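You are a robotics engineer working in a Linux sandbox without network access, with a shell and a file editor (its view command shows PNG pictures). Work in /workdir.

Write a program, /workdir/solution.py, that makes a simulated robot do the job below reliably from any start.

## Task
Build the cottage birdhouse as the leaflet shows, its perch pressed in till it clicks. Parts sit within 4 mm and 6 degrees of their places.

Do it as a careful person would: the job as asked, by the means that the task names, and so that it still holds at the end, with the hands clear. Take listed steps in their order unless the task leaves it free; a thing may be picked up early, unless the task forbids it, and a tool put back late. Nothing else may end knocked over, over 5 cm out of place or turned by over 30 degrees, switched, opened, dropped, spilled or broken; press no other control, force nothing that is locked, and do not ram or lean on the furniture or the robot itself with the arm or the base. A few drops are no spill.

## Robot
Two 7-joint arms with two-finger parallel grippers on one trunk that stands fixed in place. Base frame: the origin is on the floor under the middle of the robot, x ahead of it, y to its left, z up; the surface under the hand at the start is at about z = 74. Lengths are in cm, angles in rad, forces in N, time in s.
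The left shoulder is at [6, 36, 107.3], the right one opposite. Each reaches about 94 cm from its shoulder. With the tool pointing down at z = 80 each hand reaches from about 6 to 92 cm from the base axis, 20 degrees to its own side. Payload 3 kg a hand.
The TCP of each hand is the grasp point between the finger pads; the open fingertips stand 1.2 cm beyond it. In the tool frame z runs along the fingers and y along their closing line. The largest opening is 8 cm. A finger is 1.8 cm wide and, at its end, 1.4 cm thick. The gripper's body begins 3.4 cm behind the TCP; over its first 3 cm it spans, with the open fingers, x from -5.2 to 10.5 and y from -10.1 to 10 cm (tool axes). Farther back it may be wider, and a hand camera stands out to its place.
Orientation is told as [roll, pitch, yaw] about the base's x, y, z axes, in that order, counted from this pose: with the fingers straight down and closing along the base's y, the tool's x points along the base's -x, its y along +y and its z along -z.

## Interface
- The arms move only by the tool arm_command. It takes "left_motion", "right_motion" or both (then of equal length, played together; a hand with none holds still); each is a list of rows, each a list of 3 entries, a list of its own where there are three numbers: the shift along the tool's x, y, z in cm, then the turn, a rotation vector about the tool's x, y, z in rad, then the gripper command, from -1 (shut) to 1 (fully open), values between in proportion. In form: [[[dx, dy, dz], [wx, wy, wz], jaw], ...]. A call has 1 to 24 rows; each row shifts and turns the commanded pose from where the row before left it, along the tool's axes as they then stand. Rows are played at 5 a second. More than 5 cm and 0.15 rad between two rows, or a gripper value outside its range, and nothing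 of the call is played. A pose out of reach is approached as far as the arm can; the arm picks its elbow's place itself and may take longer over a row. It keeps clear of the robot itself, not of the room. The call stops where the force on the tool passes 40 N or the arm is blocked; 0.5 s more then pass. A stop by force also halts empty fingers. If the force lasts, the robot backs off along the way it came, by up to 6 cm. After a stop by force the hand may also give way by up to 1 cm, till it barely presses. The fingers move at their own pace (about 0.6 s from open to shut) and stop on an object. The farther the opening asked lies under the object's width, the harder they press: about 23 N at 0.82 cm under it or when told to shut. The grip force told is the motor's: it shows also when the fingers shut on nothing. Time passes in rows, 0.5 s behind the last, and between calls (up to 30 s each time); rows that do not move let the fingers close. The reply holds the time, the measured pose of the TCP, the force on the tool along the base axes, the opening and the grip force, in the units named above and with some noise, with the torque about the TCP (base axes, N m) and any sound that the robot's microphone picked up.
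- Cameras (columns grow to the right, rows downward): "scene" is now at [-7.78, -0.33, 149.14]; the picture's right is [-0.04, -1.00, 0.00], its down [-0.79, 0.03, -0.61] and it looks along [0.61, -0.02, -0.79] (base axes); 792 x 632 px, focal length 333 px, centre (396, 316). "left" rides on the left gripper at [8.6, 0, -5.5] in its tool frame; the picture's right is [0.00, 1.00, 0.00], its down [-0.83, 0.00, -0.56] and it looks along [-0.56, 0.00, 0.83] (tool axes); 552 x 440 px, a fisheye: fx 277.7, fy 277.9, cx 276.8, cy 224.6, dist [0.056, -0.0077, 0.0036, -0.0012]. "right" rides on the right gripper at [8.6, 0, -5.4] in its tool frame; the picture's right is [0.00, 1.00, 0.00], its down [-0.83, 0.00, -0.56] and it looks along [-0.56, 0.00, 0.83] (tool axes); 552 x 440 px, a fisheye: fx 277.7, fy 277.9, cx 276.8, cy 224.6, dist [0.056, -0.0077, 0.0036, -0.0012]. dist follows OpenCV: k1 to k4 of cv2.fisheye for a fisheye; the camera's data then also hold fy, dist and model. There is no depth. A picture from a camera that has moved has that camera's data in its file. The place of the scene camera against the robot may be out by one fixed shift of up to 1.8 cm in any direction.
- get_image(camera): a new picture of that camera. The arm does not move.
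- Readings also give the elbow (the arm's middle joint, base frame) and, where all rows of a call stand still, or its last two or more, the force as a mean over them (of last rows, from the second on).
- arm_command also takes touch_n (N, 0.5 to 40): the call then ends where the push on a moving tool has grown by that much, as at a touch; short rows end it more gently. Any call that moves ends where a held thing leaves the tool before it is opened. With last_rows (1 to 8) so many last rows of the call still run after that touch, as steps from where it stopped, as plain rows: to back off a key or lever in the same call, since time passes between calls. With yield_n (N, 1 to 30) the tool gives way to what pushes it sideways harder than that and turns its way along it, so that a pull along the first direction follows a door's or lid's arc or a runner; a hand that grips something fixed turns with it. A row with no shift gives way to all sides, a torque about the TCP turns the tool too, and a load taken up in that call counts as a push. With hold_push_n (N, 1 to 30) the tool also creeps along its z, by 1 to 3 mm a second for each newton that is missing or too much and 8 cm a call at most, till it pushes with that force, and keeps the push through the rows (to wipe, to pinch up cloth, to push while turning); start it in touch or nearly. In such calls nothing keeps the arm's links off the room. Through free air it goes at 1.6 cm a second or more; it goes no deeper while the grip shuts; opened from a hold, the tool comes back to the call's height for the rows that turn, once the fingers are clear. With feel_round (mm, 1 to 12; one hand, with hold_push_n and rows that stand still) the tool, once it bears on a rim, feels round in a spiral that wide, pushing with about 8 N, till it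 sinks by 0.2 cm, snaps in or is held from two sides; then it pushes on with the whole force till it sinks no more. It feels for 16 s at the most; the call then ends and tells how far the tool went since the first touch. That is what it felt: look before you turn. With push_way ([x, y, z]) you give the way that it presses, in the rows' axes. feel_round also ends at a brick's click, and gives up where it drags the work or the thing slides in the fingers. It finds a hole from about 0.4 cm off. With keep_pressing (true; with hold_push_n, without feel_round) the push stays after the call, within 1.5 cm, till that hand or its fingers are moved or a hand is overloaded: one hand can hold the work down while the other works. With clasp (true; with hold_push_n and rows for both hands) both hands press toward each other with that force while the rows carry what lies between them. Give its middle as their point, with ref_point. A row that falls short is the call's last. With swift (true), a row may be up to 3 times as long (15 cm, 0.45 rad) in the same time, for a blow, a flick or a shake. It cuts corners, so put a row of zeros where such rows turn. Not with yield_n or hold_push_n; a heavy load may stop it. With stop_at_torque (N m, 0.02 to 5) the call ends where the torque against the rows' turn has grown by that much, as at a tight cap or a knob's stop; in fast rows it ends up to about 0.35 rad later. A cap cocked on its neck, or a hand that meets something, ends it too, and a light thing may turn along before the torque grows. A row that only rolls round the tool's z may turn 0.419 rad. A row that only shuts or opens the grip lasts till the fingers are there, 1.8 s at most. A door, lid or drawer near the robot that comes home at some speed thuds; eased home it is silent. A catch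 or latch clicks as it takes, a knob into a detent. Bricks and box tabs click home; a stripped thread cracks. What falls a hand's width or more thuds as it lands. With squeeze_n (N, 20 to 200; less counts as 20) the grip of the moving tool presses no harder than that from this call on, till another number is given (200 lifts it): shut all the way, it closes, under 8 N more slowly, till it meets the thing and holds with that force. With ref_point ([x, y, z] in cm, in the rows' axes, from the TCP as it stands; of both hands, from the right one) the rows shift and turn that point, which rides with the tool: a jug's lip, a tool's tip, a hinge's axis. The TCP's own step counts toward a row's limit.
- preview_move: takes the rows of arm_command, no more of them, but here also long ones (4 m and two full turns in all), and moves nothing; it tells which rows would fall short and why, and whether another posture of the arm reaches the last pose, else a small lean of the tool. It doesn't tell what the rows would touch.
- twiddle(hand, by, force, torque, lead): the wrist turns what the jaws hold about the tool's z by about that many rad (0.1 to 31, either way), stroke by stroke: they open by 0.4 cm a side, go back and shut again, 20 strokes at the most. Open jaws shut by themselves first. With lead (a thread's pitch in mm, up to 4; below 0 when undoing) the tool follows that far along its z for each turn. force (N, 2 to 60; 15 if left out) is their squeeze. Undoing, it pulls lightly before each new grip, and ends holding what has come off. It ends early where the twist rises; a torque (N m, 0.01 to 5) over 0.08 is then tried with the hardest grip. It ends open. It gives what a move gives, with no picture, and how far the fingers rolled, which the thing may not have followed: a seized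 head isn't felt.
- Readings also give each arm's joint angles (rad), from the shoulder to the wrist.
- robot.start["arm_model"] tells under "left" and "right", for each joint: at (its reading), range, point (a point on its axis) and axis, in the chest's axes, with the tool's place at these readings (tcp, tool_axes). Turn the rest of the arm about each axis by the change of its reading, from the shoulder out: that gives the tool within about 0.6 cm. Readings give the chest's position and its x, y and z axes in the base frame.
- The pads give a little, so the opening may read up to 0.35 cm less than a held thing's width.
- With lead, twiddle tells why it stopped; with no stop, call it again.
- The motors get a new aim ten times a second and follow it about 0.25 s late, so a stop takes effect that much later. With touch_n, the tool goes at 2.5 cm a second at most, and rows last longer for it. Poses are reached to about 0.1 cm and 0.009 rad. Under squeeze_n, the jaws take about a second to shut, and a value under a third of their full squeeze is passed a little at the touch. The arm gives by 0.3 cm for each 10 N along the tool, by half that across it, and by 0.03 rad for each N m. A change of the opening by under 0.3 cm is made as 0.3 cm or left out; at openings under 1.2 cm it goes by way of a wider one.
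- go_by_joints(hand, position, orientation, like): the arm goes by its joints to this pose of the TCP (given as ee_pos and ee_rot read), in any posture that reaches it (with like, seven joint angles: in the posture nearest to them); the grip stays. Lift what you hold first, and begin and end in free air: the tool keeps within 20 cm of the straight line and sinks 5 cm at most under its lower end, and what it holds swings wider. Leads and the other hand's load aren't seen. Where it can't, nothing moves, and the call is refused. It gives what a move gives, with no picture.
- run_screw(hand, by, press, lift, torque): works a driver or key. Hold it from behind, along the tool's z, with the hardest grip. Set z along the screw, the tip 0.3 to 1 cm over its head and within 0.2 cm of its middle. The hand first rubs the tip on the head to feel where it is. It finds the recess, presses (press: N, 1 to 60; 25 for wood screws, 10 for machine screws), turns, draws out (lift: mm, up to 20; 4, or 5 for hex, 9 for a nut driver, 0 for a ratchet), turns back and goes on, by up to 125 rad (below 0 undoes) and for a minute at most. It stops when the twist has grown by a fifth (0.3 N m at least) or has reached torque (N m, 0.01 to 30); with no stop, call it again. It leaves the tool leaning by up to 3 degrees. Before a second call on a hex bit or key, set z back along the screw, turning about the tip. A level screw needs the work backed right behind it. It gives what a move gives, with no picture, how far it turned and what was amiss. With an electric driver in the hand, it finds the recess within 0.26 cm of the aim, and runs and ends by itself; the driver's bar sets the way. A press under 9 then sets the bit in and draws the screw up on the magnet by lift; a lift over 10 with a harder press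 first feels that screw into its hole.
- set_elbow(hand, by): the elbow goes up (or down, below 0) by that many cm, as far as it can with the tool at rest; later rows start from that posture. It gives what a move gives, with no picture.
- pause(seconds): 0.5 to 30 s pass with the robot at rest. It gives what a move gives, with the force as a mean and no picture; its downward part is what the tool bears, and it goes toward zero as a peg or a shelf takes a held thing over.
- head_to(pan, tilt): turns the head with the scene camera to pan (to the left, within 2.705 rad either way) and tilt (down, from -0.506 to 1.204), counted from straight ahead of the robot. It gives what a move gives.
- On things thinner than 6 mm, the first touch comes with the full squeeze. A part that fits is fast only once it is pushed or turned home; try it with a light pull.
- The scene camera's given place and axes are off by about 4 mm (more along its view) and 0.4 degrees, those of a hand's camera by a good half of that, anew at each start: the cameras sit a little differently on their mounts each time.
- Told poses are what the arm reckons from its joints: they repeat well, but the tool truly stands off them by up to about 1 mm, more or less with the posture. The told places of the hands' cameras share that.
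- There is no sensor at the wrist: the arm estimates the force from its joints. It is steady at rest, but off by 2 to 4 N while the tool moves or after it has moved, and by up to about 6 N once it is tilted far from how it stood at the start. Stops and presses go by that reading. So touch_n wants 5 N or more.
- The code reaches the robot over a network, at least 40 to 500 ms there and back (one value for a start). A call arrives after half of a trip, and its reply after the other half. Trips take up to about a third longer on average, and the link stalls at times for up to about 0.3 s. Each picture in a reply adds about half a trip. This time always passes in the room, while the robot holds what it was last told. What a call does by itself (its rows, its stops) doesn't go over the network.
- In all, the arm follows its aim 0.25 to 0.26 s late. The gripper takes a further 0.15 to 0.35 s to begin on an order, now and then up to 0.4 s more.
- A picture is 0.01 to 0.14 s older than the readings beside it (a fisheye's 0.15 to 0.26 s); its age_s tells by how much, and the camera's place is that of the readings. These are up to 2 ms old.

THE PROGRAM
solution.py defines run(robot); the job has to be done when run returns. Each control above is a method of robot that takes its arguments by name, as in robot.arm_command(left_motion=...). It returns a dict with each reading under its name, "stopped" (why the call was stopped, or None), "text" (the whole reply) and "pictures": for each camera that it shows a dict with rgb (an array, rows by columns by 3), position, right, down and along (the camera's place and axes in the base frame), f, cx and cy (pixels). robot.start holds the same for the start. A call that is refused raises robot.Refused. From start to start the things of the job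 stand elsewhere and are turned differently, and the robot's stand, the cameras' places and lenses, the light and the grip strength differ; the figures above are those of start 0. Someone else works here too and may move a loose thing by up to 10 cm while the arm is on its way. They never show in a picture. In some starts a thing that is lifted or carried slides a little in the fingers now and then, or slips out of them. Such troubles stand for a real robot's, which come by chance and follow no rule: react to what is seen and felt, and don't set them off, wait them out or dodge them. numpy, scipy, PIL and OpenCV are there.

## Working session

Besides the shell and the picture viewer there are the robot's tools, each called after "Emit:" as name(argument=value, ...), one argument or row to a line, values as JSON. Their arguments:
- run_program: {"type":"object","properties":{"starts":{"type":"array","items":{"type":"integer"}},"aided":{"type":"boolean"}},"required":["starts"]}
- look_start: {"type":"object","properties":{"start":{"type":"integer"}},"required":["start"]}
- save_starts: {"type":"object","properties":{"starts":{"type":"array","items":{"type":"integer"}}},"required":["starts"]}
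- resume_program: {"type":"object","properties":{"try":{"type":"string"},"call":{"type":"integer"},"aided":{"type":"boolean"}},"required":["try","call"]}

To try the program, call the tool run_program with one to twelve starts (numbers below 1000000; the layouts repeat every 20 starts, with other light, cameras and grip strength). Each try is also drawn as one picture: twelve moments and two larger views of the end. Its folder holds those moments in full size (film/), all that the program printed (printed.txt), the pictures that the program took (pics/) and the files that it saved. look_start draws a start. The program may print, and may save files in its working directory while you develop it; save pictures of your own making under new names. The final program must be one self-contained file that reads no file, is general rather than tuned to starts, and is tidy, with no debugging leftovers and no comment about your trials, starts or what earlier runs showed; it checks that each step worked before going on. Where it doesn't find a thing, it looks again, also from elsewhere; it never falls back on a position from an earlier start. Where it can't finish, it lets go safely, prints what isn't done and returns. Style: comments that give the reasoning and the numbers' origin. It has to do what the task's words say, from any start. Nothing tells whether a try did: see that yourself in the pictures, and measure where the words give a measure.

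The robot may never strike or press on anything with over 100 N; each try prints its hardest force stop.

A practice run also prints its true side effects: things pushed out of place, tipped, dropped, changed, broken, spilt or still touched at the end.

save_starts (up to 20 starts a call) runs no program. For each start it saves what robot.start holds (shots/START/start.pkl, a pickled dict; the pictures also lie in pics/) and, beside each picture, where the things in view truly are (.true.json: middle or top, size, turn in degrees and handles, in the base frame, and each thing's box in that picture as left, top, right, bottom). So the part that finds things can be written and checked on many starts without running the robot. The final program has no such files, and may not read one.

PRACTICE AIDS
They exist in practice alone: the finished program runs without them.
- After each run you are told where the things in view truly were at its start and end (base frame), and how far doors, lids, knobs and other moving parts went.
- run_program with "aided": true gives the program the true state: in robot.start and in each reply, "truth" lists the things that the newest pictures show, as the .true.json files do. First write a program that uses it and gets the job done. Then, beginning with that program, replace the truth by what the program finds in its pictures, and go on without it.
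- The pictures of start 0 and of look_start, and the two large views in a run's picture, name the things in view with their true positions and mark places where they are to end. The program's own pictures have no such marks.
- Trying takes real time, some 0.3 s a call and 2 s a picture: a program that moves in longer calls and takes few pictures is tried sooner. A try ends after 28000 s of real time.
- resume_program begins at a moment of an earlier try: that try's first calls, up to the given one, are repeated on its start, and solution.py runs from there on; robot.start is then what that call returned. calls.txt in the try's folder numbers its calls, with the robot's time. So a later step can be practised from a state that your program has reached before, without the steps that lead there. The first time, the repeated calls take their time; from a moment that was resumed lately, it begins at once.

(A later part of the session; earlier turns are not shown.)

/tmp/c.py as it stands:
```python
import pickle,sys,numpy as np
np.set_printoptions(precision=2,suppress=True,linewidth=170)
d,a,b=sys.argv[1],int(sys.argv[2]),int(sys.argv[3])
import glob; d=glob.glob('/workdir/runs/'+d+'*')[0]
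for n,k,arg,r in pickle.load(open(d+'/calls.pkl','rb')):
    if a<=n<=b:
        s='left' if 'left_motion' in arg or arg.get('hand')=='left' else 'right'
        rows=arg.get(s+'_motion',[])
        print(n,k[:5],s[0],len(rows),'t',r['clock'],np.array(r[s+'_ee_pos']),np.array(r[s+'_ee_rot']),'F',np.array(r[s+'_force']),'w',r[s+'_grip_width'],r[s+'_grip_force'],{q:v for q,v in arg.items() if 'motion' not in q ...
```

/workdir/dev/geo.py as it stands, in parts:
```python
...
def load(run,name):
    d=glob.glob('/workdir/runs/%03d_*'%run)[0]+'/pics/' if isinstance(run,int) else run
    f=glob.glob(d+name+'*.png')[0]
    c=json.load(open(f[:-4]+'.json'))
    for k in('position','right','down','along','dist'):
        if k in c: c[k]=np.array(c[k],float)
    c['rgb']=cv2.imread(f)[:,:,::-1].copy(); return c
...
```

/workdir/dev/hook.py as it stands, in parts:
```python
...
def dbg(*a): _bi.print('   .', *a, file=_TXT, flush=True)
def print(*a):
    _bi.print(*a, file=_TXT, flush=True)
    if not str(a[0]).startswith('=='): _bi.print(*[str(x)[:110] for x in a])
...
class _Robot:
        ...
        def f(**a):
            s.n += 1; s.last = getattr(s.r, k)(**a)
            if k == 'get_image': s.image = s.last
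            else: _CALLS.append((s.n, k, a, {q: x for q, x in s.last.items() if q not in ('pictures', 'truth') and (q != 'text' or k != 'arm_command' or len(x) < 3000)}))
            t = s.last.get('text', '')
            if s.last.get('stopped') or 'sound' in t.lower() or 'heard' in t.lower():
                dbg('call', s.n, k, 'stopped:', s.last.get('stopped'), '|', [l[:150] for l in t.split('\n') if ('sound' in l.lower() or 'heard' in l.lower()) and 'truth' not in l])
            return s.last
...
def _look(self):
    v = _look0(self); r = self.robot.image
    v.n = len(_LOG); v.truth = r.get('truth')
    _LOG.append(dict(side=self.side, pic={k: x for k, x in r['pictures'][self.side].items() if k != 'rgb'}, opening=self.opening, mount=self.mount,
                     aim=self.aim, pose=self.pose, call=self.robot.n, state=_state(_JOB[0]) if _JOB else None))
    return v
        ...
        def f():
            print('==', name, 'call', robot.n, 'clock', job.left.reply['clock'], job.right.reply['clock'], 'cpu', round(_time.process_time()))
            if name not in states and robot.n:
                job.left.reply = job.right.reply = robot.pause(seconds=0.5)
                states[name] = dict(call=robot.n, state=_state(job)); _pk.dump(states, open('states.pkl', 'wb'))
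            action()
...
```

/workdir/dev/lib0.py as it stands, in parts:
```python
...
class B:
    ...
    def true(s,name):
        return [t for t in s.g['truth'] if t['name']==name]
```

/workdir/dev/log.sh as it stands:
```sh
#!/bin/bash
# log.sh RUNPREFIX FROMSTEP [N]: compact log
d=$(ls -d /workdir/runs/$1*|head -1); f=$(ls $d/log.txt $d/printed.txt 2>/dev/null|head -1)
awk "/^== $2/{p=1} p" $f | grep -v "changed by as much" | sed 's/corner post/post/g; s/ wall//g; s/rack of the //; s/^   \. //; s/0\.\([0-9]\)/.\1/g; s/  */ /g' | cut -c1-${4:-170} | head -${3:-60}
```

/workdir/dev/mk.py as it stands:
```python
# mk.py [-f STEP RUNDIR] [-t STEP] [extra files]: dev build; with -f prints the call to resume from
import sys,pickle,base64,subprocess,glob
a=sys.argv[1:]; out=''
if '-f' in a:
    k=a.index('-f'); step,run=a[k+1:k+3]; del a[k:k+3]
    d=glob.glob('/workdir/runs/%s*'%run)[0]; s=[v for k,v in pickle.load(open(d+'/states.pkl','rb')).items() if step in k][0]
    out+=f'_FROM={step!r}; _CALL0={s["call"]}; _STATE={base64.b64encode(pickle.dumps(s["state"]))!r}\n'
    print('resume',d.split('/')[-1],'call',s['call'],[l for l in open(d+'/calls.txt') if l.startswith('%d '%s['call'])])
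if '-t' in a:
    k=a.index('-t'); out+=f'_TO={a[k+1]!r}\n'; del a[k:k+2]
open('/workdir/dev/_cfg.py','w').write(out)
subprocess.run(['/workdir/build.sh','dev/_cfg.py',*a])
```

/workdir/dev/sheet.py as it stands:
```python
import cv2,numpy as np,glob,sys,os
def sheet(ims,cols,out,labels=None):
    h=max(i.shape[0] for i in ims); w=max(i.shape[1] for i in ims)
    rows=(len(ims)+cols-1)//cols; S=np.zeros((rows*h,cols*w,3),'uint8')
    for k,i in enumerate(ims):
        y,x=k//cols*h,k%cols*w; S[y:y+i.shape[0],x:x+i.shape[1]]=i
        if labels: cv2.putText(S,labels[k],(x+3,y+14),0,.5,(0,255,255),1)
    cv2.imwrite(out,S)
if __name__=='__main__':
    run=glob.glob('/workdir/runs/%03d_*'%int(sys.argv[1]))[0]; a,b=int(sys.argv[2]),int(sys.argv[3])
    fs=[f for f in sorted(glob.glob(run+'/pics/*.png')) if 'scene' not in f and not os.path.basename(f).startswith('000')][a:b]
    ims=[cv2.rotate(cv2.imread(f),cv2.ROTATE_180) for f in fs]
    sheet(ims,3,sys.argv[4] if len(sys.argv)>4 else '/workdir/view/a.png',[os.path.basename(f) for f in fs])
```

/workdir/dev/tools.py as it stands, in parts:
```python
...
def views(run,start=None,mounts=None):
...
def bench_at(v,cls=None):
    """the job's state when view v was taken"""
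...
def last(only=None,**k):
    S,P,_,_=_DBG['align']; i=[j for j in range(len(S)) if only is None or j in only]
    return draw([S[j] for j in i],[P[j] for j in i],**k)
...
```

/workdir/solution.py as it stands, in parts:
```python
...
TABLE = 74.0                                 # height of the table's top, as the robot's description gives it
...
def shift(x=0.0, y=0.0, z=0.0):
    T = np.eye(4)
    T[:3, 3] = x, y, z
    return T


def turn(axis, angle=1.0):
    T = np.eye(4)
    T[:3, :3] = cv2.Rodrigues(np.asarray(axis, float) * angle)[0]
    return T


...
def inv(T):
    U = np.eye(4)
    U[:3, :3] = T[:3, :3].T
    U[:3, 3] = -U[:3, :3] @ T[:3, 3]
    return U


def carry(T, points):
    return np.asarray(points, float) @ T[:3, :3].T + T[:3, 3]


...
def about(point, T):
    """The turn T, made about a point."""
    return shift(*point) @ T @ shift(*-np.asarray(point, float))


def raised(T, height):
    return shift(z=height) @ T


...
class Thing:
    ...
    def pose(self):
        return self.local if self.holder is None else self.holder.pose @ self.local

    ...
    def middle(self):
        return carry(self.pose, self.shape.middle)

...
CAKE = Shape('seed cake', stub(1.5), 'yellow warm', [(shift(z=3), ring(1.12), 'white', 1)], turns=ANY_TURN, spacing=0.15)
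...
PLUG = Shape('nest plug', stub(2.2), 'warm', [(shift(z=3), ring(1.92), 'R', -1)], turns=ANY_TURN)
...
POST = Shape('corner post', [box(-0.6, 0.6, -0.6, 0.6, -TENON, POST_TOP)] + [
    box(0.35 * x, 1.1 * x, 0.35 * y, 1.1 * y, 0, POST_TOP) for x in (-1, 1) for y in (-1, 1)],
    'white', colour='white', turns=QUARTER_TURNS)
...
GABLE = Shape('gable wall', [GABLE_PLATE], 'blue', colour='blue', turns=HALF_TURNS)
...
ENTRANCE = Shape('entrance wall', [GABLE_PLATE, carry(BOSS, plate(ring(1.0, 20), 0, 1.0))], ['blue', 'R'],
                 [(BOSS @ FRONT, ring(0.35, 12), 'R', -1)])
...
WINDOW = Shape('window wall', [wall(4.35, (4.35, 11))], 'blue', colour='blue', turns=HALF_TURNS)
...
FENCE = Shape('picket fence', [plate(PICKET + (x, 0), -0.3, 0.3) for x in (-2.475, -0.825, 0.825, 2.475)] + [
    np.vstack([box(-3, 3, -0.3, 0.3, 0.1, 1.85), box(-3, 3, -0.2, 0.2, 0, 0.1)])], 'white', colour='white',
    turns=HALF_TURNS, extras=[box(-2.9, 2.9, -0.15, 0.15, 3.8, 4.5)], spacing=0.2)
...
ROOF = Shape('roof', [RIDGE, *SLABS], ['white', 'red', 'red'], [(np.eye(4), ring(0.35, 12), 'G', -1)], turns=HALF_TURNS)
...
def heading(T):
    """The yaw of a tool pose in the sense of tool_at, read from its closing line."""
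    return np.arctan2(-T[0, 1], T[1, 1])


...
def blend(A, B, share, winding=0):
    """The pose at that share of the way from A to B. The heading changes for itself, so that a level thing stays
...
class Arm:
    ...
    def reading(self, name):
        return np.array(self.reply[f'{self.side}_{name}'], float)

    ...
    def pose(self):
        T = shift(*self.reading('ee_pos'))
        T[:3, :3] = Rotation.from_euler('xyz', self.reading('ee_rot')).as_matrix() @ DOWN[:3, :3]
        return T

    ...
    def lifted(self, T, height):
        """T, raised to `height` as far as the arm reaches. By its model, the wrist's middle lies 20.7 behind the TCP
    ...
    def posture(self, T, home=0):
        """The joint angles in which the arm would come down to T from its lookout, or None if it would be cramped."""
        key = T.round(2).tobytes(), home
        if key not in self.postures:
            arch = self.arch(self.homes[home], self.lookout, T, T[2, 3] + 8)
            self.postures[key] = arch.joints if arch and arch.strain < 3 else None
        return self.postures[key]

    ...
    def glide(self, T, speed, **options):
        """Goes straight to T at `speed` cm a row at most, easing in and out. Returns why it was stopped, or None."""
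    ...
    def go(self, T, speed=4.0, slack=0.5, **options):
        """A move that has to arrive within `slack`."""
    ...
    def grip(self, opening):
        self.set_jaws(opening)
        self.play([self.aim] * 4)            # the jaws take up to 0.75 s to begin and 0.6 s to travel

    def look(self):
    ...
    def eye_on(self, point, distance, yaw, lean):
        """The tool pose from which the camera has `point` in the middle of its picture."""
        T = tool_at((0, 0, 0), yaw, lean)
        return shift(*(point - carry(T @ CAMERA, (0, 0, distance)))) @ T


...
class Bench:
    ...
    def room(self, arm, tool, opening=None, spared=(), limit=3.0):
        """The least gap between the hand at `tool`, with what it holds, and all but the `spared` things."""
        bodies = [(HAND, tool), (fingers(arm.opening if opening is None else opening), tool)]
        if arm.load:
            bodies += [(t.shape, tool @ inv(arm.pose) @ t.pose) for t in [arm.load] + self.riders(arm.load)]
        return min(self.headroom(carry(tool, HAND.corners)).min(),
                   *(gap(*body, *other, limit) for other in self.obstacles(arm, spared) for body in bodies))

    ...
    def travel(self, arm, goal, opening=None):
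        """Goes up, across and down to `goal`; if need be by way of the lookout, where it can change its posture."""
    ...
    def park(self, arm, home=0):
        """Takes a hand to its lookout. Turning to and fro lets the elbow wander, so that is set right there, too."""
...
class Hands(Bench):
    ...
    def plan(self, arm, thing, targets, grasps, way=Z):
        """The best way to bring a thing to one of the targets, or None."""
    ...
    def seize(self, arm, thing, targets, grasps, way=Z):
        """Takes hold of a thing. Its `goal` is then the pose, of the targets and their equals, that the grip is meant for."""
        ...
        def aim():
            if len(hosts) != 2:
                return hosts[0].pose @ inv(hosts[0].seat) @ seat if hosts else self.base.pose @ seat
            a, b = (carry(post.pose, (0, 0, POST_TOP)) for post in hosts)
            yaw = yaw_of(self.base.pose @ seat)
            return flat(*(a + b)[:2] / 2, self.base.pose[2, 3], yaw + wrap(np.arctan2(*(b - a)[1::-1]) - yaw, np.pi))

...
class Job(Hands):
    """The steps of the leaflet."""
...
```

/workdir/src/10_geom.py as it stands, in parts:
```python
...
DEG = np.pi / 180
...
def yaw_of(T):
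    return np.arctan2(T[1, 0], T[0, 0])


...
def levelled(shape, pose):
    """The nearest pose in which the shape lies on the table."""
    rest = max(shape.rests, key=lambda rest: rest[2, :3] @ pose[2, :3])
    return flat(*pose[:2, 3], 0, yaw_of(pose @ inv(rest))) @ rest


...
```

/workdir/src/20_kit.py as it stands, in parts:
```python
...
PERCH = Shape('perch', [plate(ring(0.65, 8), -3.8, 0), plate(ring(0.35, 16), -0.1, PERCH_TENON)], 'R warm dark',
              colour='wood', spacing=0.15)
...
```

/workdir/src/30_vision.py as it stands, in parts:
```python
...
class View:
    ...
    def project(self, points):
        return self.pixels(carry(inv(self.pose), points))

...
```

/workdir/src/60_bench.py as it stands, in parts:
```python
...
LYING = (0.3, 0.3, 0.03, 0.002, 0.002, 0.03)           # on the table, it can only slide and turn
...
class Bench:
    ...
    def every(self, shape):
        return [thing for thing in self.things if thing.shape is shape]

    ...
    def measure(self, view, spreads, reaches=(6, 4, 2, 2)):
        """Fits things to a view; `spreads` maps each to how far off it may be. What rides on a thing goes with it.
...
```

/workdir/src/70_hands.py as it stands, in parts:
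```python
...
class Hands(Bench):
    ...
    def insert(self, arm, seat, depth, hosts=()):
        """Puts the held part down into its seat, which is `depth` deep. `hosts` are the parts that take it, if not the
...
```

```bash
cd /workdir && python3 /tmp/c.py 025_start122 211 216; grep -n "^\(57\|58\|59\|60\) " runs/023_start102/calls.txt | cut -c1-200;  grep -n "^\(165\|166\|167\|168\) " runs/023_start107/calls.txt | cut -c1-200; ls runs/023_start107 runs/023_start102 | tr '\n' ' '; python3 /tmp/c.py 023_start107 165 168; python3 /tmp/c.py 023_start102 57 60; grep -A12 "slipped" runs/023_start107/printed.txt | cut -c1-140
```

```text
211 arm_c l 11 t 426.7 [65.46 27.8  98.14] [ 0.   -0.   -0.18] F [-1.5  0.6  0.5] w 3.6 0.0 {} 
212 arm_c l 6 t 428.7 [65.41 27.81 90.05] [ 0.   -0.   -0.18] F [-0.5  0.9  2.3] w 3.6 0.0 {} 
213 pause r 0 t 430.1 [ 47.   -45.98 110.01] [-0.01  0.38  0.26] F [ 0.9 -0.1  1. ] w 5.25 0.1 {} 
215 arm_c l 5 t 432.9 [65.49 27.78 98.1 ] [ 0.   -0.   -0.18] F [-2.5 -0.2 -0.8] w 3.6 0.1 {} 
216 arm_c l 11 t 436.0 [ 46.99  45.96 110.  ] [ 0.    0.38 -0.26] F [ 0.7 -0.6  1.6] w 3.6 0.1 {} 
57:57 91.7 s arm_command
58:58 95.5 s arm_command
59:59 97.3 s arm_command
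60:60 100.8 s arm_command
165:165 260.7 s arm_command
166:166 261.7 s arm_command
167:167 261.8 s preview_move
168:168 265.3 s arm_command
runs/023_start102: calls.txt film film.png pics printed.txt solution.py states.pkl views.pkl  runs/023_start107: calls.txt film film.png pics printed.txt solution.py states.pkl views.pkl the corner post has slipped out of the fingers
   . fit 31 | base 0.00 0.00 0.00 0.00 r 0 0 0
   . fit 31 | base 0.00 0.00 0.00 0.00 r 0 0 0 | corner post 0.00 0.00 0.00 0.00 r 0 0 0 | seed cake 0.00 0.00 0.00 0.00 r 0 0 0 | nest plug
   . fit 32 | base 0.00 0.00 0.00 0.00 r 0 0 0
   . fit 32 | base 0.00 0.00 0.00 0.00 r 0 0 0 | corner post 0.00 0.00 0.00 0.00 r 0 0 0 | seed cake 0.00 0.00 0.00 0.00 r 0 0 0 | nest plug
   . fit 33 | rack of the posts 1.00 0.03 0.03 -0.01 r 0 0 1
   . fit 33 | rack of the posts 1.00 -0.03 -0.00 -0.00 r 0 0 -1 | corner post 0.28 0.02 0.00 -0.00 r -3 1 0 | corner post 0.00 0.00 0.00 0.0
corner post 1: the corner post was not in its place
== corner post 1 call 222 clock 335.4 261.7 cpu 17
   . fit 34 | corner post 0.18 -0.03 0.12 -0.00 r 0 0 3
   . fit 35 | corner post 0.26 0.11 -0.00 0.00 r 0 0 -2
   . fit 36 | corner post 0.25 -0.41 -0.04 -0.00 r 0 0 -1
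   . fit 37 | corner post 0.27 -0.08 0.07 -0.00 r 0 0 6Traceback (most recent call last):
  File "/tmp/c.py", line 5, in <module>
    for n,k,arg,r in pickle.load(open(d+'/calls.pkl','rb')):
                                 ~~~~^^^^^^^^^^^^^^^^^^^^^
FileNotFoundError: [Errno 2] No such file or directory: '/workdir/runs/023_start107/calls.pkl'
Traceback (most recent call last):
  File "/tmp/c.py", line 5, in <module>
    for n,k,arg,r in pickle.load(open(d+'/calls.pkl','rb')):
                                 ~~~~^^^^^^^^^^^^^^^^^^^^^
FileNotFoundError: [Errno 2] No such file or directory: '/workdir/runs/023_start102/calls.pkl'
```

```bash
cd /workdir && bash dev/log.sh 025_start109 "perch" 42 130; python3 - <<'E'
import sys; sys.path.insert(0,'dev')
from tools import *
V=views(25,109); print(len(V),[(v.n,v.log['call']) for v in V[66:76]])
E
```

```text
== perch call 458 clock 867.2 795.2 cpu 36
plan perch right 9.2 2 [ 41.939 -59.968 75.609] -180 -180
fit 70 | perch .78 .15 .02 -.00 r 0 0 2
fit 70 | perch .55 .10 .02 .00 r 0 0 2
width perch 1.14 [ 1.1 2.5 -.6] 41.9
slid [ .38 -0. -.2 ] .0 [.6 .46 .23 .49 .43 .24 .21 .14]
fit 71 | base .98 .01 -.12 .02 r 3 1 1
fit 71 | perch .58 .01 -.00 -.00 r 0 0 0 | base 1.00 -.00 .03 .01 r 0 0 0 | entrance .84 .04 .02 .01 r 0 1 13
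fit 72 | base 1.00 .02 -.02 -.01 r 3 1 -1
fit 72 | perch .31 -.00 -.00 -.00 r 0 0 0 | base 1.00 -.01 .03 -.01 r 0 0 1 | entrance .94 .05 .02 -.00 r -2 0 3
line_up [ .1 .043 -.036] [-0. .002 -.011]
fit 73 | base .98 .01 .01 .00 r 0 0 0
perch [ .006 .316 -.019] [-1.3 2.5 -2. ]
press [47.22 -1.1 82.8 ] [-4.7 2.1 -1.9] [1.5, .7, -.6] 1.1
press [47.25 -1.09 82.81] [-7.3 1.7 -1.4] [2.8, .7, -.7] 1.1
press [47.34 -1.04 82.8 ] [-9.9 1.4 -1.2] [4.4, .8, -1.0] 1.1
press [47.39 -1.04 82.81] [-12.2 .7 -.7] [5.6, .9, -1.0] 1.1
press [47.55 -.99 82.78] [-15. .8 .2] [7.5, .7, -1.0] 1.1
press [47.64 -.99 82.76] [-16.3 1.3 -.3] [9.2, .8, -.9] 1.1
press [47.76 -.97 82.78] [-16.9 .5 -.3] [1.7, 1.0, -.5] 1.1
press [47.88 -.95 82.76] [-19. -.3 -.1] [13.0, 1.0, -.5] 1.1
press [47.98 -.9 82.74] [-21. -1.3 .1] [14.5, 1.0, -.9] 1.1
press [48.08 -.89 82.72] [-22.4 -1.1 .2] [16.4, 1.1, -1.1] 1.1
press [48.19 -.84 82.75] [-24.7 0. 1.3] [18.0, 1.0, -1.2] 1.1
press [48.33 -.87 82.7 ] [-25.7 .6 -1.5] [2.2, 1.0, -1.3] 1.1
press [48.45 -.82 82.67] [-27.1 1. -.6] [22.0, 1.2, -1.3] 1.1
fit 74 | base .37 .19 .12 .04 r 0 0 3
fit 74 | base .38 -.04 -.00 -.00 r 0 0 0 | window .00 .00 .00 .00 r 0 0 0 | window .00 .00 .00 .00 r 0 0 0 | entrance .49 -.00 .02
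fit 75 | base .41 .20 .11 -.03 r 0 0 0
fit 75 | base .92 .66 -.00 -.04 r 0 0 0 | window .97 .01 -.00 -.00 r 0 0 -12 | gable .35 .01 .00 .00 r 0 0 -3 | nest plug .00 .00 
fit 76 | perch .00 .00 .00 .00 r 0 0 0
fit 76 | perch .00 .00 .00 .00 r 0 0 0
perch: the perch is not to be found
== perch call 554 clock 1047.7 1056.5 cpu 40
perch: there is no way to move the perch
== perch call 554 clock 1047.7 1056.5 cpu 41
perch: there is no way to move the perch
== perch call 554 clock 1047.7 1056.5 cpu 41
perch: there is no way to move the perch
== perch call 554 clock 1047.7 1056.5 cpu 42
perch: there is no way to move the perch
== perch call 554 clock 1047.7 1056.5 cpu 43
83 [(66, 441), (67, 444), (68, 448), (69, 458), (70, 468), (71, 478), (72, 486), (73, 490), (74, 514), (75, 517)]
```

```bash
cd /workdir && python3 - <<'E'
import sys; sys.path.insert(0,'dev')
from tools import *
V=views(25,109); ims=[]
for n in (70,71,72,73):
    v=V[n]; b=bench_at(v); p=b.every(PERCH)[0]
    c=v.project(p.middle); x0,y0=int(c[0]-70),int(max(c[1]-75,0))
    im=np.clip(v.rgb[y0:y0+130,x0:x0+140,::-1]*1.2,0,255).astype('uint8'); im=cv2.resize(im,None,fx=2.6,fy=2.6,interpolation=cv2.INTER_CUBIC)
    ims.append(cv2.rotate(im,cv2.ROTATE_180))
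cv2.imwrite('view/a.png',np.hstack(ims))
E
python3 /tmp/c.py 025_start109 486 492; python3 /tmp/c.py 025_start109 503 513 | cut -c1-200;  grep -n "heard" runs/025_start109/log.txt | tail -3; bash dev/log.sh 025_start110 "perch" 26 130 | grep -v "^fit"
```

```text
487 arm_c r 2 t 932.5 [45.82 -1.11 82.77] [-0.    0.78 -3.13] F [ 0.7  1.9 -1.1] w 1.14 41.7 {} 
488 arm_c r 18 t 936.8 [47.19 -1.11 82.77] [-0.    0.78 -3.13] F [-1.5  2.6 -2.1] w 1.14 41.6 {'touch_n': 7} 
489 pause r 0 t 938.0 [47.2  -1.11 82.77] [-0.    0.78 -3.13] F [-1.3  2.5 -2. ] w 1.14 42.4 {} 
491 arm_c r 5 t 940.1 [47.22 -1.1  82.8 ] [-0.    0.78 -3.13] F [-4.7  2.1 -1.9] w 1.14 42.7 {} 
492 arm_c r 5 t 941.8 [47.25 -1.09 82.81] [ 0.    0.78 -3.12] F [-7.3  1.7 -1.4] w 1.14 42.5 {} 
503 arm_c r 5 t 960.8 [48.45 -0.82 82.67] [-0.    0.76 -3.12] F [-27.1   1.   -0.6] w 1.14 42.9 {} 
504 arm_c r 3 t 977.8 [47.91 -0.8  82.71] [ 0.03  0.77 -3.1 ] F [-6.8  2.8 -5.1] w 1.14 42.0 {'hold_push_n': 30, 'feel_round': 4, 'push_way': [0.711, 0.013, 0.703]} 
505 arm_c r 5 t 979.5 [47.87 -0.84 82.87] [ 0.01  0.78 -3.12] F [-1.9  1.1 -2.6] w 1.14 41.9 {} 
506 arm_c r 4 t 981.2 [47.93 -0.8  82.87] [-0.    0.78 -3.13] F [ 1.1  1.  -2.2] w 2.16 0.0 {} 
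507 arm_c r 5 t 983.0 [44.91 -0.86 82.89] [-0.    0.78 -3.13] F [ 1.3  2.9 -1.9] w 2.16 0.1 {} 
508 arm_c l 6 t 984.9 [64.05 -0.91 84.72] [-0.01  0.35  0.  ] F [-0.9  0.5 -0.5] w 7.98 0.1 {} 
509 arm_c l 8 t 987.3 [64.05 -0.85 93.71] [-0.01  0.35  0.  ] F [-0.7 -0.5 -1. ] w 7.98 0.1 {} 
510 arm_c l 5 t 989.0 [ 64.02  -0.83 101.75] [-0.01  0.35  0.  ] F [-1.2 -0.2 -1. ] w 7.98 0.1 {} 
511 arm_c l 16 t 993.0 [ 46.77  46.16 109.65] [-0.01  0.38 -0.26] F [ 0.   0.5 -0.7] w 7.98 0.0 {} 
512 arm_c l 2 t 994.1 [ 46.77  46.13 109.65] [-0.01  0.38 -0.26] F [-0.1  0.5 -0.5] w 7.98 0.1 {} 
513 pause r 0 t 995.3 [44.92 -0.86 82.9 ] [-0.    0.78 -3.13] F [ 0.3  1.1 -2.6] w 2.16 0.1 {} 
== perch call 421 clock 807.4 744.7 cpu 39
plan perch right 6.9 0 [ 4.771 -16.479 75.6 ] 2 180
plan perch right 6.4 0 [ 39.054 -16.717 75.598] -175 180
width perch 1.18 [ 2.4 -.7 1.4] 27.5
line_up [-.044 .011 -.097] [-.005 .005 .003]
perch [-.016 .154 .041] [-2.3 .1 2. ]
press [49.17 -.91 83.26] [-4.2 .1 2.5] [2.0, -.1, .7] 1.2
press [49.27 -.87 83.3 ] [-7.6 -.9 2.6] [3.7, -.6, .0] 1.2
press [49.37 -.86 83.29] [-9.4 -.6 2.4] [5.8, -.2, .3] 1.2
press [49.47 -.84 83.29] [-11.8 -.3 3.5] [7.7, -.3, .3] 1.2
call 462 arm_command stopped: None | ['heard: snap']
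press [49.6 -.85 83.36] [-12.5 -4.8 5.4] [8.0, -.4, .2] 1.2
== picket fence 1 call 471 clock 901.4 902.6 cpu 41
plan picket fence right 9.0 2 [ 4.22 -31.331 79.6 ] -177 0
```

View /workdir/view/a.png

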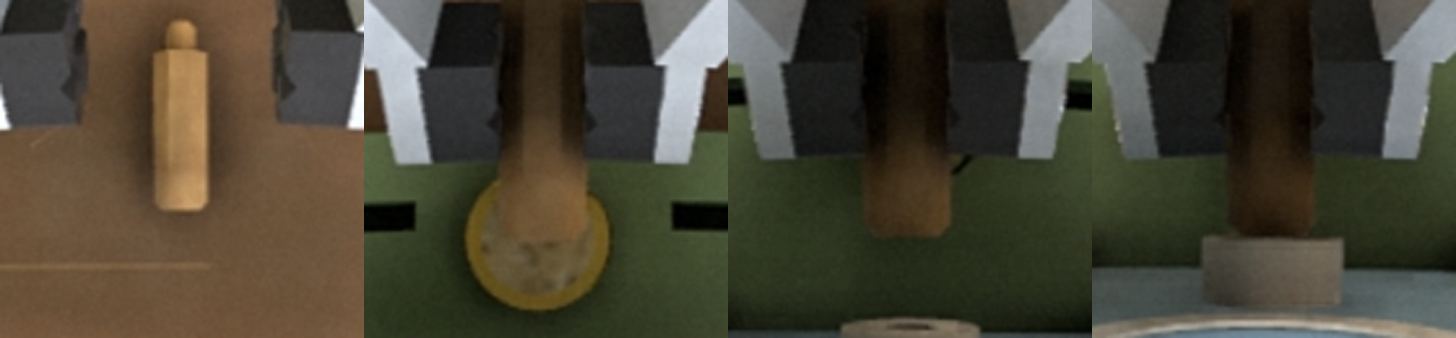

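```bash
cd /workdir && python3 - <<'E'
import sys; sys.path.insert(0,'dev')
from tools import *
V=views(25,109); ims=[]
v=V[70]; b=bench_at(v); p=b.every(PERCH)[0]; before=p.local
for T in [np.eye(4)]+PERCH.mistakes:
    p.local=levelled(PERCH,before@T); f=b.measure(v,{p:LYING},(12,8,5,3,2)); ims.append(cv2.resize(last(k=300,pad=12),(220,300)))
    print(f[p][1][:3,3],yaw_of(f[p][1])/DEG)
cv2.imwrite('view/a.png',np.hstack(ims))
E
grep "perch" runs/025_start109/log.txt | head -12 | cut -c1-120; python3 - <<'E'
import json
t=json.load(open('/workdir/shots/9/pics/000_scene.true.json'))['things']
print([x for x in t if 'perch' in x['name']])
E
```

```text
   . fit 70 | perch 0.78 0.15 0.02 -0.00 r 0 0 2
[ 44.489 -59.936  74.598] -89.58424810392458
   . fit 70 | perch 0.55 0.10 0.02 0.00 r 0 0 2
[ 41.443 -59.96   74.601] 90.46903099004452
   . site [53. -1.] -90 ['perch']
   . plan perch right 4.7 1 [41.485 -8.517 75.38 ] -21 -45
   . fit 9 | perch 0.35 0.35 -0.73 0.00 r 0 0 -26
   . fit 9 | perch 0.41 0.24 -0.41 0.00 r 0 0 -20
   . plan perch right 4.7 2 [41.912 -9.365 75.38 ] 158 0
   . fit 10 | perch 0.74 -0.24 0.15 0.00 r 0 0 1
   . fit 10 | perch 0.62 -0.08 0.09 0.00 r 0 0 4
   . width perch 1.17 [ 1.6 -0.7  2.6] 42.1
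   . fit 11 | perch 0.72 0.00 -0.01 0.00 r 0 0 3
   . fit 11 | perch 0.79 0.79 -0.00 0.01 r 0 0 2
== perch call 458 clock 867.2 795.2 cpu 36
   . plan perch right 9.2 2 [ 41.939 -59.968  75.609] -180 -180
[{'name': 'perch', 'centre': [41.9, -9.3, 74.6], 'size': [1.3, 1.3, 4.6], 'yaw': -111.0, 'tilt': 90, 'foot_top_z': [74.0, 75.3], 'box': [406, 353, 413, 368]}]
```

View /workdir/view/a.png

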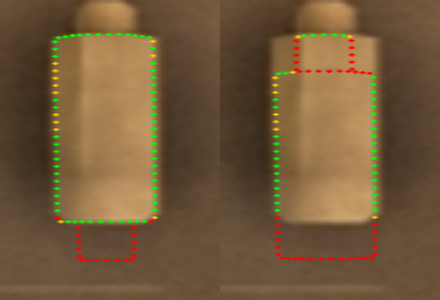

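```bash
cd /workdir && grep -H "left the tool" runs/*/log.txt runs/0[12][0-9]*/printed.txt | grep call | sed 's/arm_command stopped: stopped in//; s/: the held.*|//; s/runs.//' | cut -c1-110; n=$(grep "left the tool" runs/025_start122/log.txt | awk '{print $3}'); python3 /tmp/c.py 025_start122 $((n-3)) $((n+1)) | cut -c1-140; grep -B4 "left the tool" runs/023_start107/printed.txt | cut -c1-150;  sed -n '208,216p' runs/023_start107/calls.txt | tr '\n' ';'
```

```text
025_start117/log.txt:   . call 508  row 16 (right hand) []
025_start117/log.txt:   . call 565  row 10 (right hand) ['heard: thud']
025_start122/log.txt:   . call 167  row 8 (left hand) ['heard: thud']
025_start123/log.txt:   . call 529  row 8 (right hand) []
017_start40/printed.txt:   . call 321  row 5 (left hand) []
022_start43/printed.txt:   . call 619  row 4 (right hand) []
023_start102/printed.txt:   . call 59  row 5 (right hand) ['heard: thud']
023_start107/printed.txt:   . call 214  row 6 (left hand) ['heard: thud']
164 arm_c l 4 t 333.8 [63.34 38.95 85.25] [-0.    0.    0.36] F [ 0.2 -0.1  2.1] w 2.2 29.3 {} 
165 arm_c l 8 t 336.2 [63.31 38.95 87.73] [-0.    0.    0.36] F [-0.4  1.5 -0.7] w 2.2 28.9 {} 
166 arm_c l 6 t 338.4 [63.31 39.02 99.02] [-0.    0.    0.36] F [-0.2  0.4  0.3] w 2.2 28.9 {} 
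167 arm_c l 19 t 340.7 [62.27 20.21 99.09] [-0.   -0.   -0.41] F [-0.2  0.3  1.1] w 0.0 23.1 {} stopped in row 8 (left hand): the held thing
168 arm_c l 4 t 342.8 [62.27 20.19 99.09] [-0.   -0.   -0.41] F [-0.1  0.1  1.1] w 3.18 0.1 {} 
   . calib left [ 0.237  0.069 -0.024  0.     0.    -0.003 -0.152 -0.068 -0.046 -0.003 -0.002  0.002] [1.   1.   0.97 0.97 0.99 1.   1.  ]
   . fit 30 | rack of the posts 1.00 0.04 -0.19 -0.01 r 0 0 -4
   . fit 30 | rack of the posts 1.00 -0.01 -0.00 -0.01 r 0 0 0 | corner post 0.90 0.00 0.00 -0.00 r 1 0 0 | corner post 0.00 0.00 0.00 0.00 r 0 0 0
   . width corner post 2.19 [-1.8 -1.2  0. ] 38.1
   . call 214 arm_command stopped: stopped in row 6 (left hand): the held thing left the tool; the commanded pose is now the measured one | ['heard: t
208 315.5 s get_image;209 317.6 s arm_command;210 318.6 s arm_command;211 321.8 s arm_command;212 323.6 s arm_command;213 325.8 s arm_command;214 327.6 s arm_command;215 329.6 s arm_command;216 331.2 s arm_command;
```

```bash
cd /workdir && cp -r src /tmp/src_bak3 && sed -i "s/aim=self.aim, pose=self.pose, call=self.robot.n,/aim=self.aim, pose=self.pose, call=self.robot.n, truth=v.truth,/" dev/hook.py && cat build.sh && cat > dev/e_slip.py <<'E'
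def _steps(self):
    rng = np.random.default_rng(int(abs(self.right.pose[0, 3]) * 100))
    def truth_of(v, name, near):
        L = [t for t in (v.truth or []) if name.split()[-1 if 'wall' not in name else 0] in t['name']]
        return min(L, key=lambda t: np.linalg.norm(np.array(t['centre']) - near), default=None)
    def shoot(arm, thing, tag):
        arm.load = None; arm.grip(8)
        p = thing.middle.copy(); self.things.remove(thing); p[2] = TABLE + 2
        arm.glide(arm.lifted(arm.aim, max(108, arm.aim[2, 3])), 3.0)
        v = arm.look(); t = truth_of(v, thing.name, p)
        dbg('fell', tag, thing.name, 'from', thing.middle.round(1), t and (t['centre'], t['yaw'], t['tilt']))
        if t: p = np.array(t['centre'])
        for yaw, lean, d in ((0, 25, 30), (50, 0, 28), (-50, 0, 28)):
            T = arm.eye_on(p, d, yaw * DEG, lean * DEG)
            if arm.posture(T) is not None and self.room(arm, T) > 2.5:
                try: self.travel(arm, T); dbg('shot', arm.look().n, thing.name)
                except Trouble as e: dbg('noshot', e)
        self.park(arm)
    def test(shape, cycles):
        def f():
            for a in self.arms: self.park(a)
            choices = [(self.plan(a, t, [t.pose], shape.grasps), a, t) for a in self.arms for t in self.every(shape)]
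            choices = [c for c in choices if c[0]]
            if not choices: return
            _, arm, thing = min(choices, key=lambda c: c[0].cost + 3 * (c[1].sign * c[2].middle[1] < 0))
            k = -1; t0 = None
            try:
                self.seize(arm, thing, [thing.pose], shape.grasps); t0 = arm.reply['clock']
                arm.go(raised(arm.aim, 2.5), 0.6)
                A = arm.lifted(arm.aim, max(arm.aim[2, 3] + 8, 96 + (arm.aim[2, 3] - thing.pose[2, 3]) * (shape is not ROOF))); arm.go(A)
                B = shift(*(np.array([52, 12 * arm.sign, A[2, 3]]) - A[:3, 3])) @ about(A[:3, 3], turn(Z, -np.sign(heading(A)) * 1.0)) @ A
                for k in range(cycles):
                    arm.go(B, slack=3); arm.go(A, slack=3)
                    v = arm.look(); t = truth_of(v, thing.name, thing.middle)
                    dbg('cycle', thing.name, k, arm.reading('grip_width'), t and carry(inv(v.tool), t['centre']).round(2))
                arm.go(blend(A, B, rng.uniform(0.1, 1)), slack=3)
                shoot(arm, thing, 'let go')
            except Dropped:
                print('DROP', thing.name, 'cycle', k, 't', round(arm.reply['clock'] - t0, 1))
                shoot(arm, thing, 'slip')
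            except Trouble as e:
                dbg('trouble', e)
                if arm.load: shoot(arm, thing, 'let go')
        return shape.name, f
    return [('survey', self.survey), test(FENCE, 6), test(POST, 4), test(GABLE, 4), test(PLUG, 4), test(ENTRANCE, 1), test(WINDOW, 1), test(CAKE, 1), test(FENCE, 1)]
Job.steps = _steps
E
python3 dev/mk.py dev/e_slip.py && tail -5 solution.py
```

```text
#!/bin/bash
# build.sh            -> clean solution.py;  build.sh FILE... -> solution.py with dev hook and extra files
cd /workdir; if [ $# -eq 0 ]; then cat src/*.py | grep -v '#dbg' > solution.py; else cat src/*.py dev/hook.py "$@" > solution.py; fi
python3 -m py_compile solution.py && echo built; date
built
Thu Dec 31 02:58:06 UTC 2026
                dbg('trouble', e)
                if arm.load: shoot(arm, thing, 'let go')
        return shape.name, f
    return [('survey', self.survey), test(FENCE, 6), test(POST, 4), test(GABLE, 4), test(PLUG, 4), test(ENTRANCE, 1), test(WINDOW, 1), test(CAKE, 1), test(FENCE, 1)]
Job.steps = _steps
```

Emit:
run_program(
  starts=[102,107,117,122,123,110],
  aided=true,
)

```text
start 102: the program ran to its end; ended at 733 s after 376 calls; force stops 0; side effects: none; picture: runs/026_start102/film.png
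truly, at the start (base frame, cm): birdhouse base middle [51.2, -5.5, 75.1], turned 86.0 degrees; nest plug middle [44.4, -58.4, 75.5], turned -88.0 degrees; seed cake middle [51.8, -24.3, 75.5], turned 169.0 degrees; corner post middle [47.0, 32.8, 80.8], turned -69.0 degrees; corner post middle [52.4, 34.9, 80.8], turned -69.0 degrees; corner post middle [57.8, 36.9, 80.8], turned -69.0 degrees; corner post middle [63.2, 39.0, 80.8], turned -69.0 degrees; window wall middle [27.2, 18.2, 80.3], turned -98.0 degrees; window wall middle [33.1, 17.3, 80.3], turned -98.0 degrees; entrance wall middle [38.6, 16.5, 82.9], turned -98.0 degrees; gable wall middle [44.7, 15.6, 82.9], turned -98.0 degrees; picket fence middle [30.0, -36.6, 77.4], turned -55.0 degrees; picket fence middle [34.3, -33.6, 77.4], turned -55.0 degrees; birdhouse roof middle [59.3, -37.7, 79.0], turned -171.0 degrees; carved finch middle [36.6, -52.6, 74.9], turned 40.0 degrees; perch middle [28.7, -9.5, 74.6], turned -71.0 degrees
truly, at the end (base frame, cm): birdhouse base middle [51.2, -5.5, 75.1], turned 86.0 degrees; nest plug middle [45.5, -51.9, 75.5], turned -102.0 degrees; seed cake middle [49.6, -30.2, 75.5], turned 101.0 degrees; corner post middle [47.0, 32.8, 80.8], turned -69.0 degrees; corner post middle [52.4, 34.9, 80.8], turned -69.0 degrees; corner post middle [57.8, 36.9, 80.8], turned -69.0 degrees; corner post middle [60.7, 17.5, 75.1], turned 3.0 degrees; window wall middle [27.1, 18.2, 80.3], turned -98.0 degrees; window wall middle [32.7, 17.4, 80.3], turned -98.0 degrees; entrance wall middle [33.6, 14.3, 83.2], turned -99.0 degrees; gable wall middle [56.9, -8.5, 76.5], turned 66.0 degrees; picket fence middle [34.6, -2.3, 74.3], turned 149.0 degrees; picket fence middle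 [38.8, -16.1, 75.6], turned -55.0 degrees; birdhouse roof middle [59.3, -37.7, 79.0], turned -171.0 degrees; carved finch middle [36.6, -52.6, 74.9], turned 40.0 degrees; perch middle [28.7, -9.5, 74.6], turned -71.0 degrees
DROP picket fence cycle 0 t 7.3
Not done: the click of the perch

start 107: the program ran to its end; ended at 706 s after 393 calls; force stops 0; side effects: bh fence on the floor; picture: runs/026_start107/film.png
truly, at the start (base frame, cm): birdhouse base middle [66.7, 4.7, 75.1], turned -90.0 degrees; nest plug middle [59.7, -48.5, 75.5], turned 77.0 degrees; seed cake middle [46.0, -42.0, 75.5], turned -78.0 degrees; corner post middle [54.8, 38.7, 80.8], turned -69.0 degrees; corner post middle [60.2, 40.8, 80.8], turned -69.0 degrees; corner post middle [65.6, 43.0, 80.8], turned -69.0 degrees; corner post middle [71.0, 45.1, 80.8], turned -69.0 degrees; window wall middle [61.8, 26.1, 80.3], turned -94.0 degrees; window wall middle [67.7, 25.7, 80.3], turned -94.0 degrees; entrance wall middle [73.3, 25.3, 82.9], turned -94.0 degrees; gable wall middle [79.4, 25.0, 82.9], turned -94.0 degrees; picket fence middle [47.3, -25.4, 77.4], turned -76.0 degrees; picket fence middle [52.4, -24.1, 77.4], turned -76.0 degrees; birdhouse roof middle [69.1, -22.3, 79.0], turned 6.0 degrees; carved finch middle [51.3, -5.9, 74.9], turned -119.0 degrees; perch middle [61.9, -9.2, 74.6], turned -107.0 degrees
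truly, at the end (base frame, cm): birdhouse base middle [66.7, 4.7, 75.1], turned -90.0 degrees; nest plug middle [55.9, -30.6, 77.5], turned 52.0 degrees; seed cake middle [49.6, -24.4, 77.5], turned -108.0 degrees; corner post middle [54.8, 38.7, 80.8], turned -68.0 degrees; corner post middle [60.2, 40.8, 80.8], turned -68.0 degrees; corner post middle [52.4, 12.3, 79.9], turned -125.0 degrees; corner post middle [71.1, 45.2, 80.8], turned -66.0 degrees; window wall middle [53.0, 24.3, 74.3], turned -90.0 degrees; window wall middle [67.7, 25.7, 80.3], turned -93.0 degrees; entrance wall middle [73.8, 25.3, 82.9], turned -94.0 degrees; gable wall middle [72.4, 39.0, 76.7], turned 119.0 degrees; picket fence middle [13.2, 42.5, 3.0], turned -152.0 degrees; picket fence middle [56.9, -21.5, 74.3], turned 104.0 degrees; birdhouse roof middle [69.1, -22.3, 79.0], turned 6.0 degrees; carved finch middle [51.3, -5.9, 74.9], turned -119.0 degrees; perch middle [61.9, -9.2, 74.6], turned -107.0 degrees
DROP picket fence cycle 2 t 21.1
Not done: the click of the perch

start 117: the program ran to its end; ended at 469 s after 250 calls; force stops 0; side effects: none; picture: runs/026_start117/film.png
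truly, at the start (base frame, cm): birdhouse base middle [64.2, -24.2, 75.1], turned 173.0 degrees; nest plug middle [56.3, -65.5, 75.5], turned -49.0 degrees; seed cake middle [36.4, -53.1, 75.5], turned -92.0 degrees; corner post middle [47.2, 25.4, 80.8], turned -100.0 degrees; corner post middle [52.9, 24.4, 80.8], turned -100.0 degrees; corner post middle [58.6, 23.4, 80.8], turned -100.0 degrees; corner post middle [64.4, 22.4, 80.8], turned -100.0 degrees; window wall middle [40.7, 4.4, 80.3], turned -78.0 degrees; window wall middle [46.5, 5.7, 80.3], turned -78.0 degrees; entrance wall middle [52.0, 6.8, 82.9], turned -78.0 degrees; gable wall middle [58.0, 8.1, 82.9], turned -78.0 degrees; picket fence middle [41.3, -38.7, 77.4], turned -89.0 degrees; picket fence middle [46.5, -38.5, 77.4], turned -89.0 degrees; birdhouse roof middle [68.1, -49.4, 79.0], turned 57.0 degrees; carved finch middle [34.2, -33.2, 74.9], turned 75.0 degrees; perch middle [47.9, -22.2, 74.6], turned -74.0 degrees
truly, at the end (base frame, cm): birdhouse base middle [64.2, -24.2, 75.1], turned 173.0 degrees; nest plug middle [54.9, -52.2, 75.5], turned -38.0 degrees; seed cake middle [45.2, -11.4, 75.5], turned 167.0 degrees; corner post middle [47.2, 25.4, 80.8], turned -100.0 degrees; corner post middle [52.9, 24.4, 80.8], turned -100.0 degrees; corner post middle [58.6, 23.4, 80.8], turned -100.0 degrees; corner post middle [64.4, 22.4, 80.8], turned -100.0 degrees; window wall middle [40.7, 4.4, 80.3], turned -78.0 degrees; window wall middle [46.5, 5.7, 80.3], turned -78.0 degrees; entrance wall middle [52.0, 6.8, 82.9], turned -78.0 degrees; gable wall middle [58.0, 8.1, 82.9], turned -78.0 degrees; picket fence middle [44.8, -17.6, 74.3], turned 102.0 degrees; picket fence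 middle [46.0, -27.6, 74.3], turned -61.0 degrees; birdhouse roof middle [68.1, -49.4, 79.0], turned 57.0 degrees; carved finch middle [34.2, -33.2, 74.9], turned 75.0 degrees; perch middle [49.2, -22.8, 74.6], turned -82.0 degrees
Not done: the click of the perch

start 122: the program ran to its end; ended at 797 s after 386 calls; force stops 0; side effects: none; picture: runs/026_start122/film.png
truly, at the start (base frame, cm): birdhouse base middle [51.2, -5.5, 75.1], turned 86.0 degrees; nest plug middle [44.4, -58.4, 75.5], turned -88.0 degrees; seed cake middle [51.8, -24.3, 75.5], turned 169.0 degrees; corner post middle [47.0, 32.8, 80.8], turned -69.0 degrees; corner post middle [52.4, 34.9, 80.8], turned -69.0 degrees; corner post middle [57.8, 36.9, 80.8], turned -69.0 degrees; corner post middle [63.2, 39.0, 80.8], turned -69.0 degrees; window wall middle [27.2, 18.2, 80.3], turned -98.0 degrees; window wall middle [33.1, 17.3, 80.3], turned -98.0 degrees; entrance wall middle [38.6, 16.5, 82.9], turned -98.0 degrees; gable wall middle [44.7, 15.6, 82.9], turned -98.0 degrees; picket fence middle [30.0, -36.6, 77.4], turned -55.0 degrees; picket fence middle [34.3, -33.6, 77.4], turned -55.0 degrees; birdhouse roof middle [59.3, -37.7, 79.0], turned -171.0 degrees; carved finch middle [36.6, -52.6, 74.9], turned 40.0 degrees; perch middle [28.7, -9.5, 74.6], turned -71.0 degrees
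truly, at the end (base frame, cm): birdhouse base middle [51.2, -5.5, 75.1], turned 86.0 degrees; nest plug middle [50.9, -18.7, 75.5], turned -144.0 degrees; seed cake middle [54.3, -13.2, 77.7], turned 149.0 degrees; corner post middle [47.0, 32.8, 80.8], turned -69.0 degrees; corner post middle [52.4, 34.9, 80.8], turned -69.0 degrees; corner post middle [57.6, 38.3, 81.0], turned -69.0 degrees; corner post middle [62.3, 34.5, 76.8], turned -15.0 degrees; window wall middle [27.2, 18.2, 80.3], turned -98.0 degrees; window wall middle [41.6, 11.6, 76.9], turned -107.0 degrees; entrance wall middle [60.5, 5.7, 76.6], turned -167.0 degrees; gable wall middle [41.9, -1.0, 76.7], turned 83.0 degrees; picket fence middle [48.6, 4.3, 79.1], turned -8.0 degrees; picket fence middle [43.0, -11.3, 79.0], turned -27.0 degrees; birdhouse roof middle [59.3, -37.7, 79.0], turned -171.0 degrees; carved finch middle [36.6, -52.6, 74.9], turned 40.0 degrees; perch middle [28.7, -9.5, 74.6], turned -71.0 degrees
DROP corner post cycle 0 t 10.3
Not done: the click of the perch

start 123: the program ran to its end; ended at 735 s after 418 calls; force stops 0; side effects: none; picture: runs/026_start123/film.png
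truly, at the start (base frame, cm): birdhouse base middle [61.3, -14.0, 75.1], turned 91.0 degrees; nest plug middle [52.1, -34.3, 75.5], turned -153.0 degrees; seed cake middle [54.2, -54.2, 75.5], turned 38.0 degrees; corner post middle [46.3, 34.1, 80.8], turned -107.0 degrees; corner post middle [51.9, 32.4, 80.8], turned -107.0 degrees; corner post middle [57.4, 30.7, 80.8], turned -107.0 degrees; corner post middle [63.0, 29.0, 80.8], turned -107.0 degrees; window wall middle [46.9, 15.5, 80.3], turned -104.0 degrees; window wall middle [52.8, 14.0, 80.3], turned -104.0 degrees; entrance wall middle [58.1, 12.7, 82.9], turned -104.0 degrees; gable wall middle [64.1, 11.2, 82.9], turned -104.0 degrees; picket fence middle [38.0, -33.7, 77.4], turned -89.0 degrees; picket fence middle [43.2, -33.7, 77.4], turned -89.0 degrees; birdhouse roof middle [69.2, -41.6, 79.0], turned -162.0 degrees; carved finch middle [43.9, -3.1, 74.9], turned -100.0 degrees; perch middle [39.7, -13.0, 74.6], turned -79.0 degrees
truly, at the end (base frame, cm): birdhouse base middle [61.3, -14.0, 75.1], turned 91.0 degrees; nest plug middle [50.4, -38.2, 75.5], turned 49.0 degrees; seed cake middle [52.2, -23.1, 77.7], turned -5.0 degrees; corner post middle [46.3, 34.1, 80.8], turned -105.0 degrees; corner post middle [51.9, 32.4, 80.8], turned -107.0 degrees; corner post middle [57.4, 30.8, 80.8], turned -107.0 degrees; corner post middle [66.3, 20.5, 75.1], turned -73.0 degrees; window wall middle [53.0, 24.5, 77.0], turned 26.0 degrees; window wall middle [52.8, 13.9, 80.3], turned -104.0 degrees; entrance wall middle [57.5, 12.8, 82.9], turned -104.0 degrees; gable wall middle [63.8, 26.0, 76.5], turned 112.0 degrees; picket fence middle [44.7, -21.3, 74.3], turned -52.0 degrees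; picket fence middle [42.6, -8.2, 74.3], turned 162.0 degrees; birdhouse roof middle [69.2, -41.6, 79.0], turned -162.0 degrees; carved finch middle [43.9, -2.6, 74.9], turned -106.0 degrees; perch middle [39.7, -13.0, 74.6], turned -79.0 degrees
DROP nest plug cycle 3 t 33.1
Not done: the click of the perch

start 110: the program ran to its end; ended at 754 s after 405 calls; force stops 0; side effects: none; picture: runs/026_start110/film.png
truly, at the start (base frame, cm): birdhouse base middle [66.0, -1.8, 75.1], turned -103.0 degrees; nest plug middle [60.8, -52.3, 75.5], turned 88.0 degrees; seed cake middle [43.2, -47.4, 75.5], turned -7.0 degrees; corner post middle [39.2, 33.1, 80.8], turned -72.0 degrees; corner post middle [44.7, 34.8, 80.8], turned -72.0 degrees; corner post middle [50.3, 36.6, 80.8], turned -72.0 degrees; corner post middle [55.8, 38.3, 80.8], turned -72.0 degrees; window wall middle [44.1, 20.1, 80.3], turned -88.0 degrees; window wall middle [50.1, 20.4, 80.3], turned -88.0 degrees; entrance wall middle [55.7, 20.6, 82.9], turned -88.0 degrees; gable wall middle [61.8, 20.9, 82.9], turned -88.0 degrees; picket fence middle [40.2, -31.1, 77.4], turned -88.0 degrees; picket fence middle [45.4, -30.9, 77.4], turned -88.0 degrees; birdhouse roof middle [62.7, -29.1, 79.0], turned 117.0 degrees; carved finch middle [46.1, -43.9, 75.8], turned -77.0 degrees; perch middle [40.0, -16.7, 74.6], turned -84.0 degrees
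truly, at the end (base frame, cm): birdhouse base middle [66.0, -1.8, 75.1], turned -103.0 degrees; nest plug middle [50.6, -14.4, 75.5], turned 68.0 degrees; seed cake middle [42.7, -36.9, 77.5], turned 37.0 degrees; corner post middle [39.2, 33.1, 80.8], turned -72.0 degrees; corner post middle [44.7, 34.8, 80.8], turned -72.0 degrees; corner post middle [50.3, 36.6, 80.8], turned -72.0 degrees; corner post middle [52.5, 1.8, 75.1], turned -29.0 degrees; window wall middle [44.1, 20.1, 80.3], turned -88.0 degrees; window wall middle [56.6, 20.3, 76.9], turned -79.0 degrees; entrance wall middle [58.6, 0.3, 77.4], turned 54.0 degrees; gable wall middle [55.0, -1.9, 76.5], turned 101.0 degrees; picket fence middle [42.7, -14.6, 76.9], turned 85.0 degrees; picket fence middle [45.7, -18.3, 74.3], turned -121.0 degrees; birdhouse roof middle [62.7, -29.1, 79.0], turned 117.0 degrees; carved finch middle [46.1, -43.9, 75.8], turned -77.0 degrees; perch middle [39.9, -16.6, 74.6], turned -82.0 degrees
Not done: the click of the perch
```

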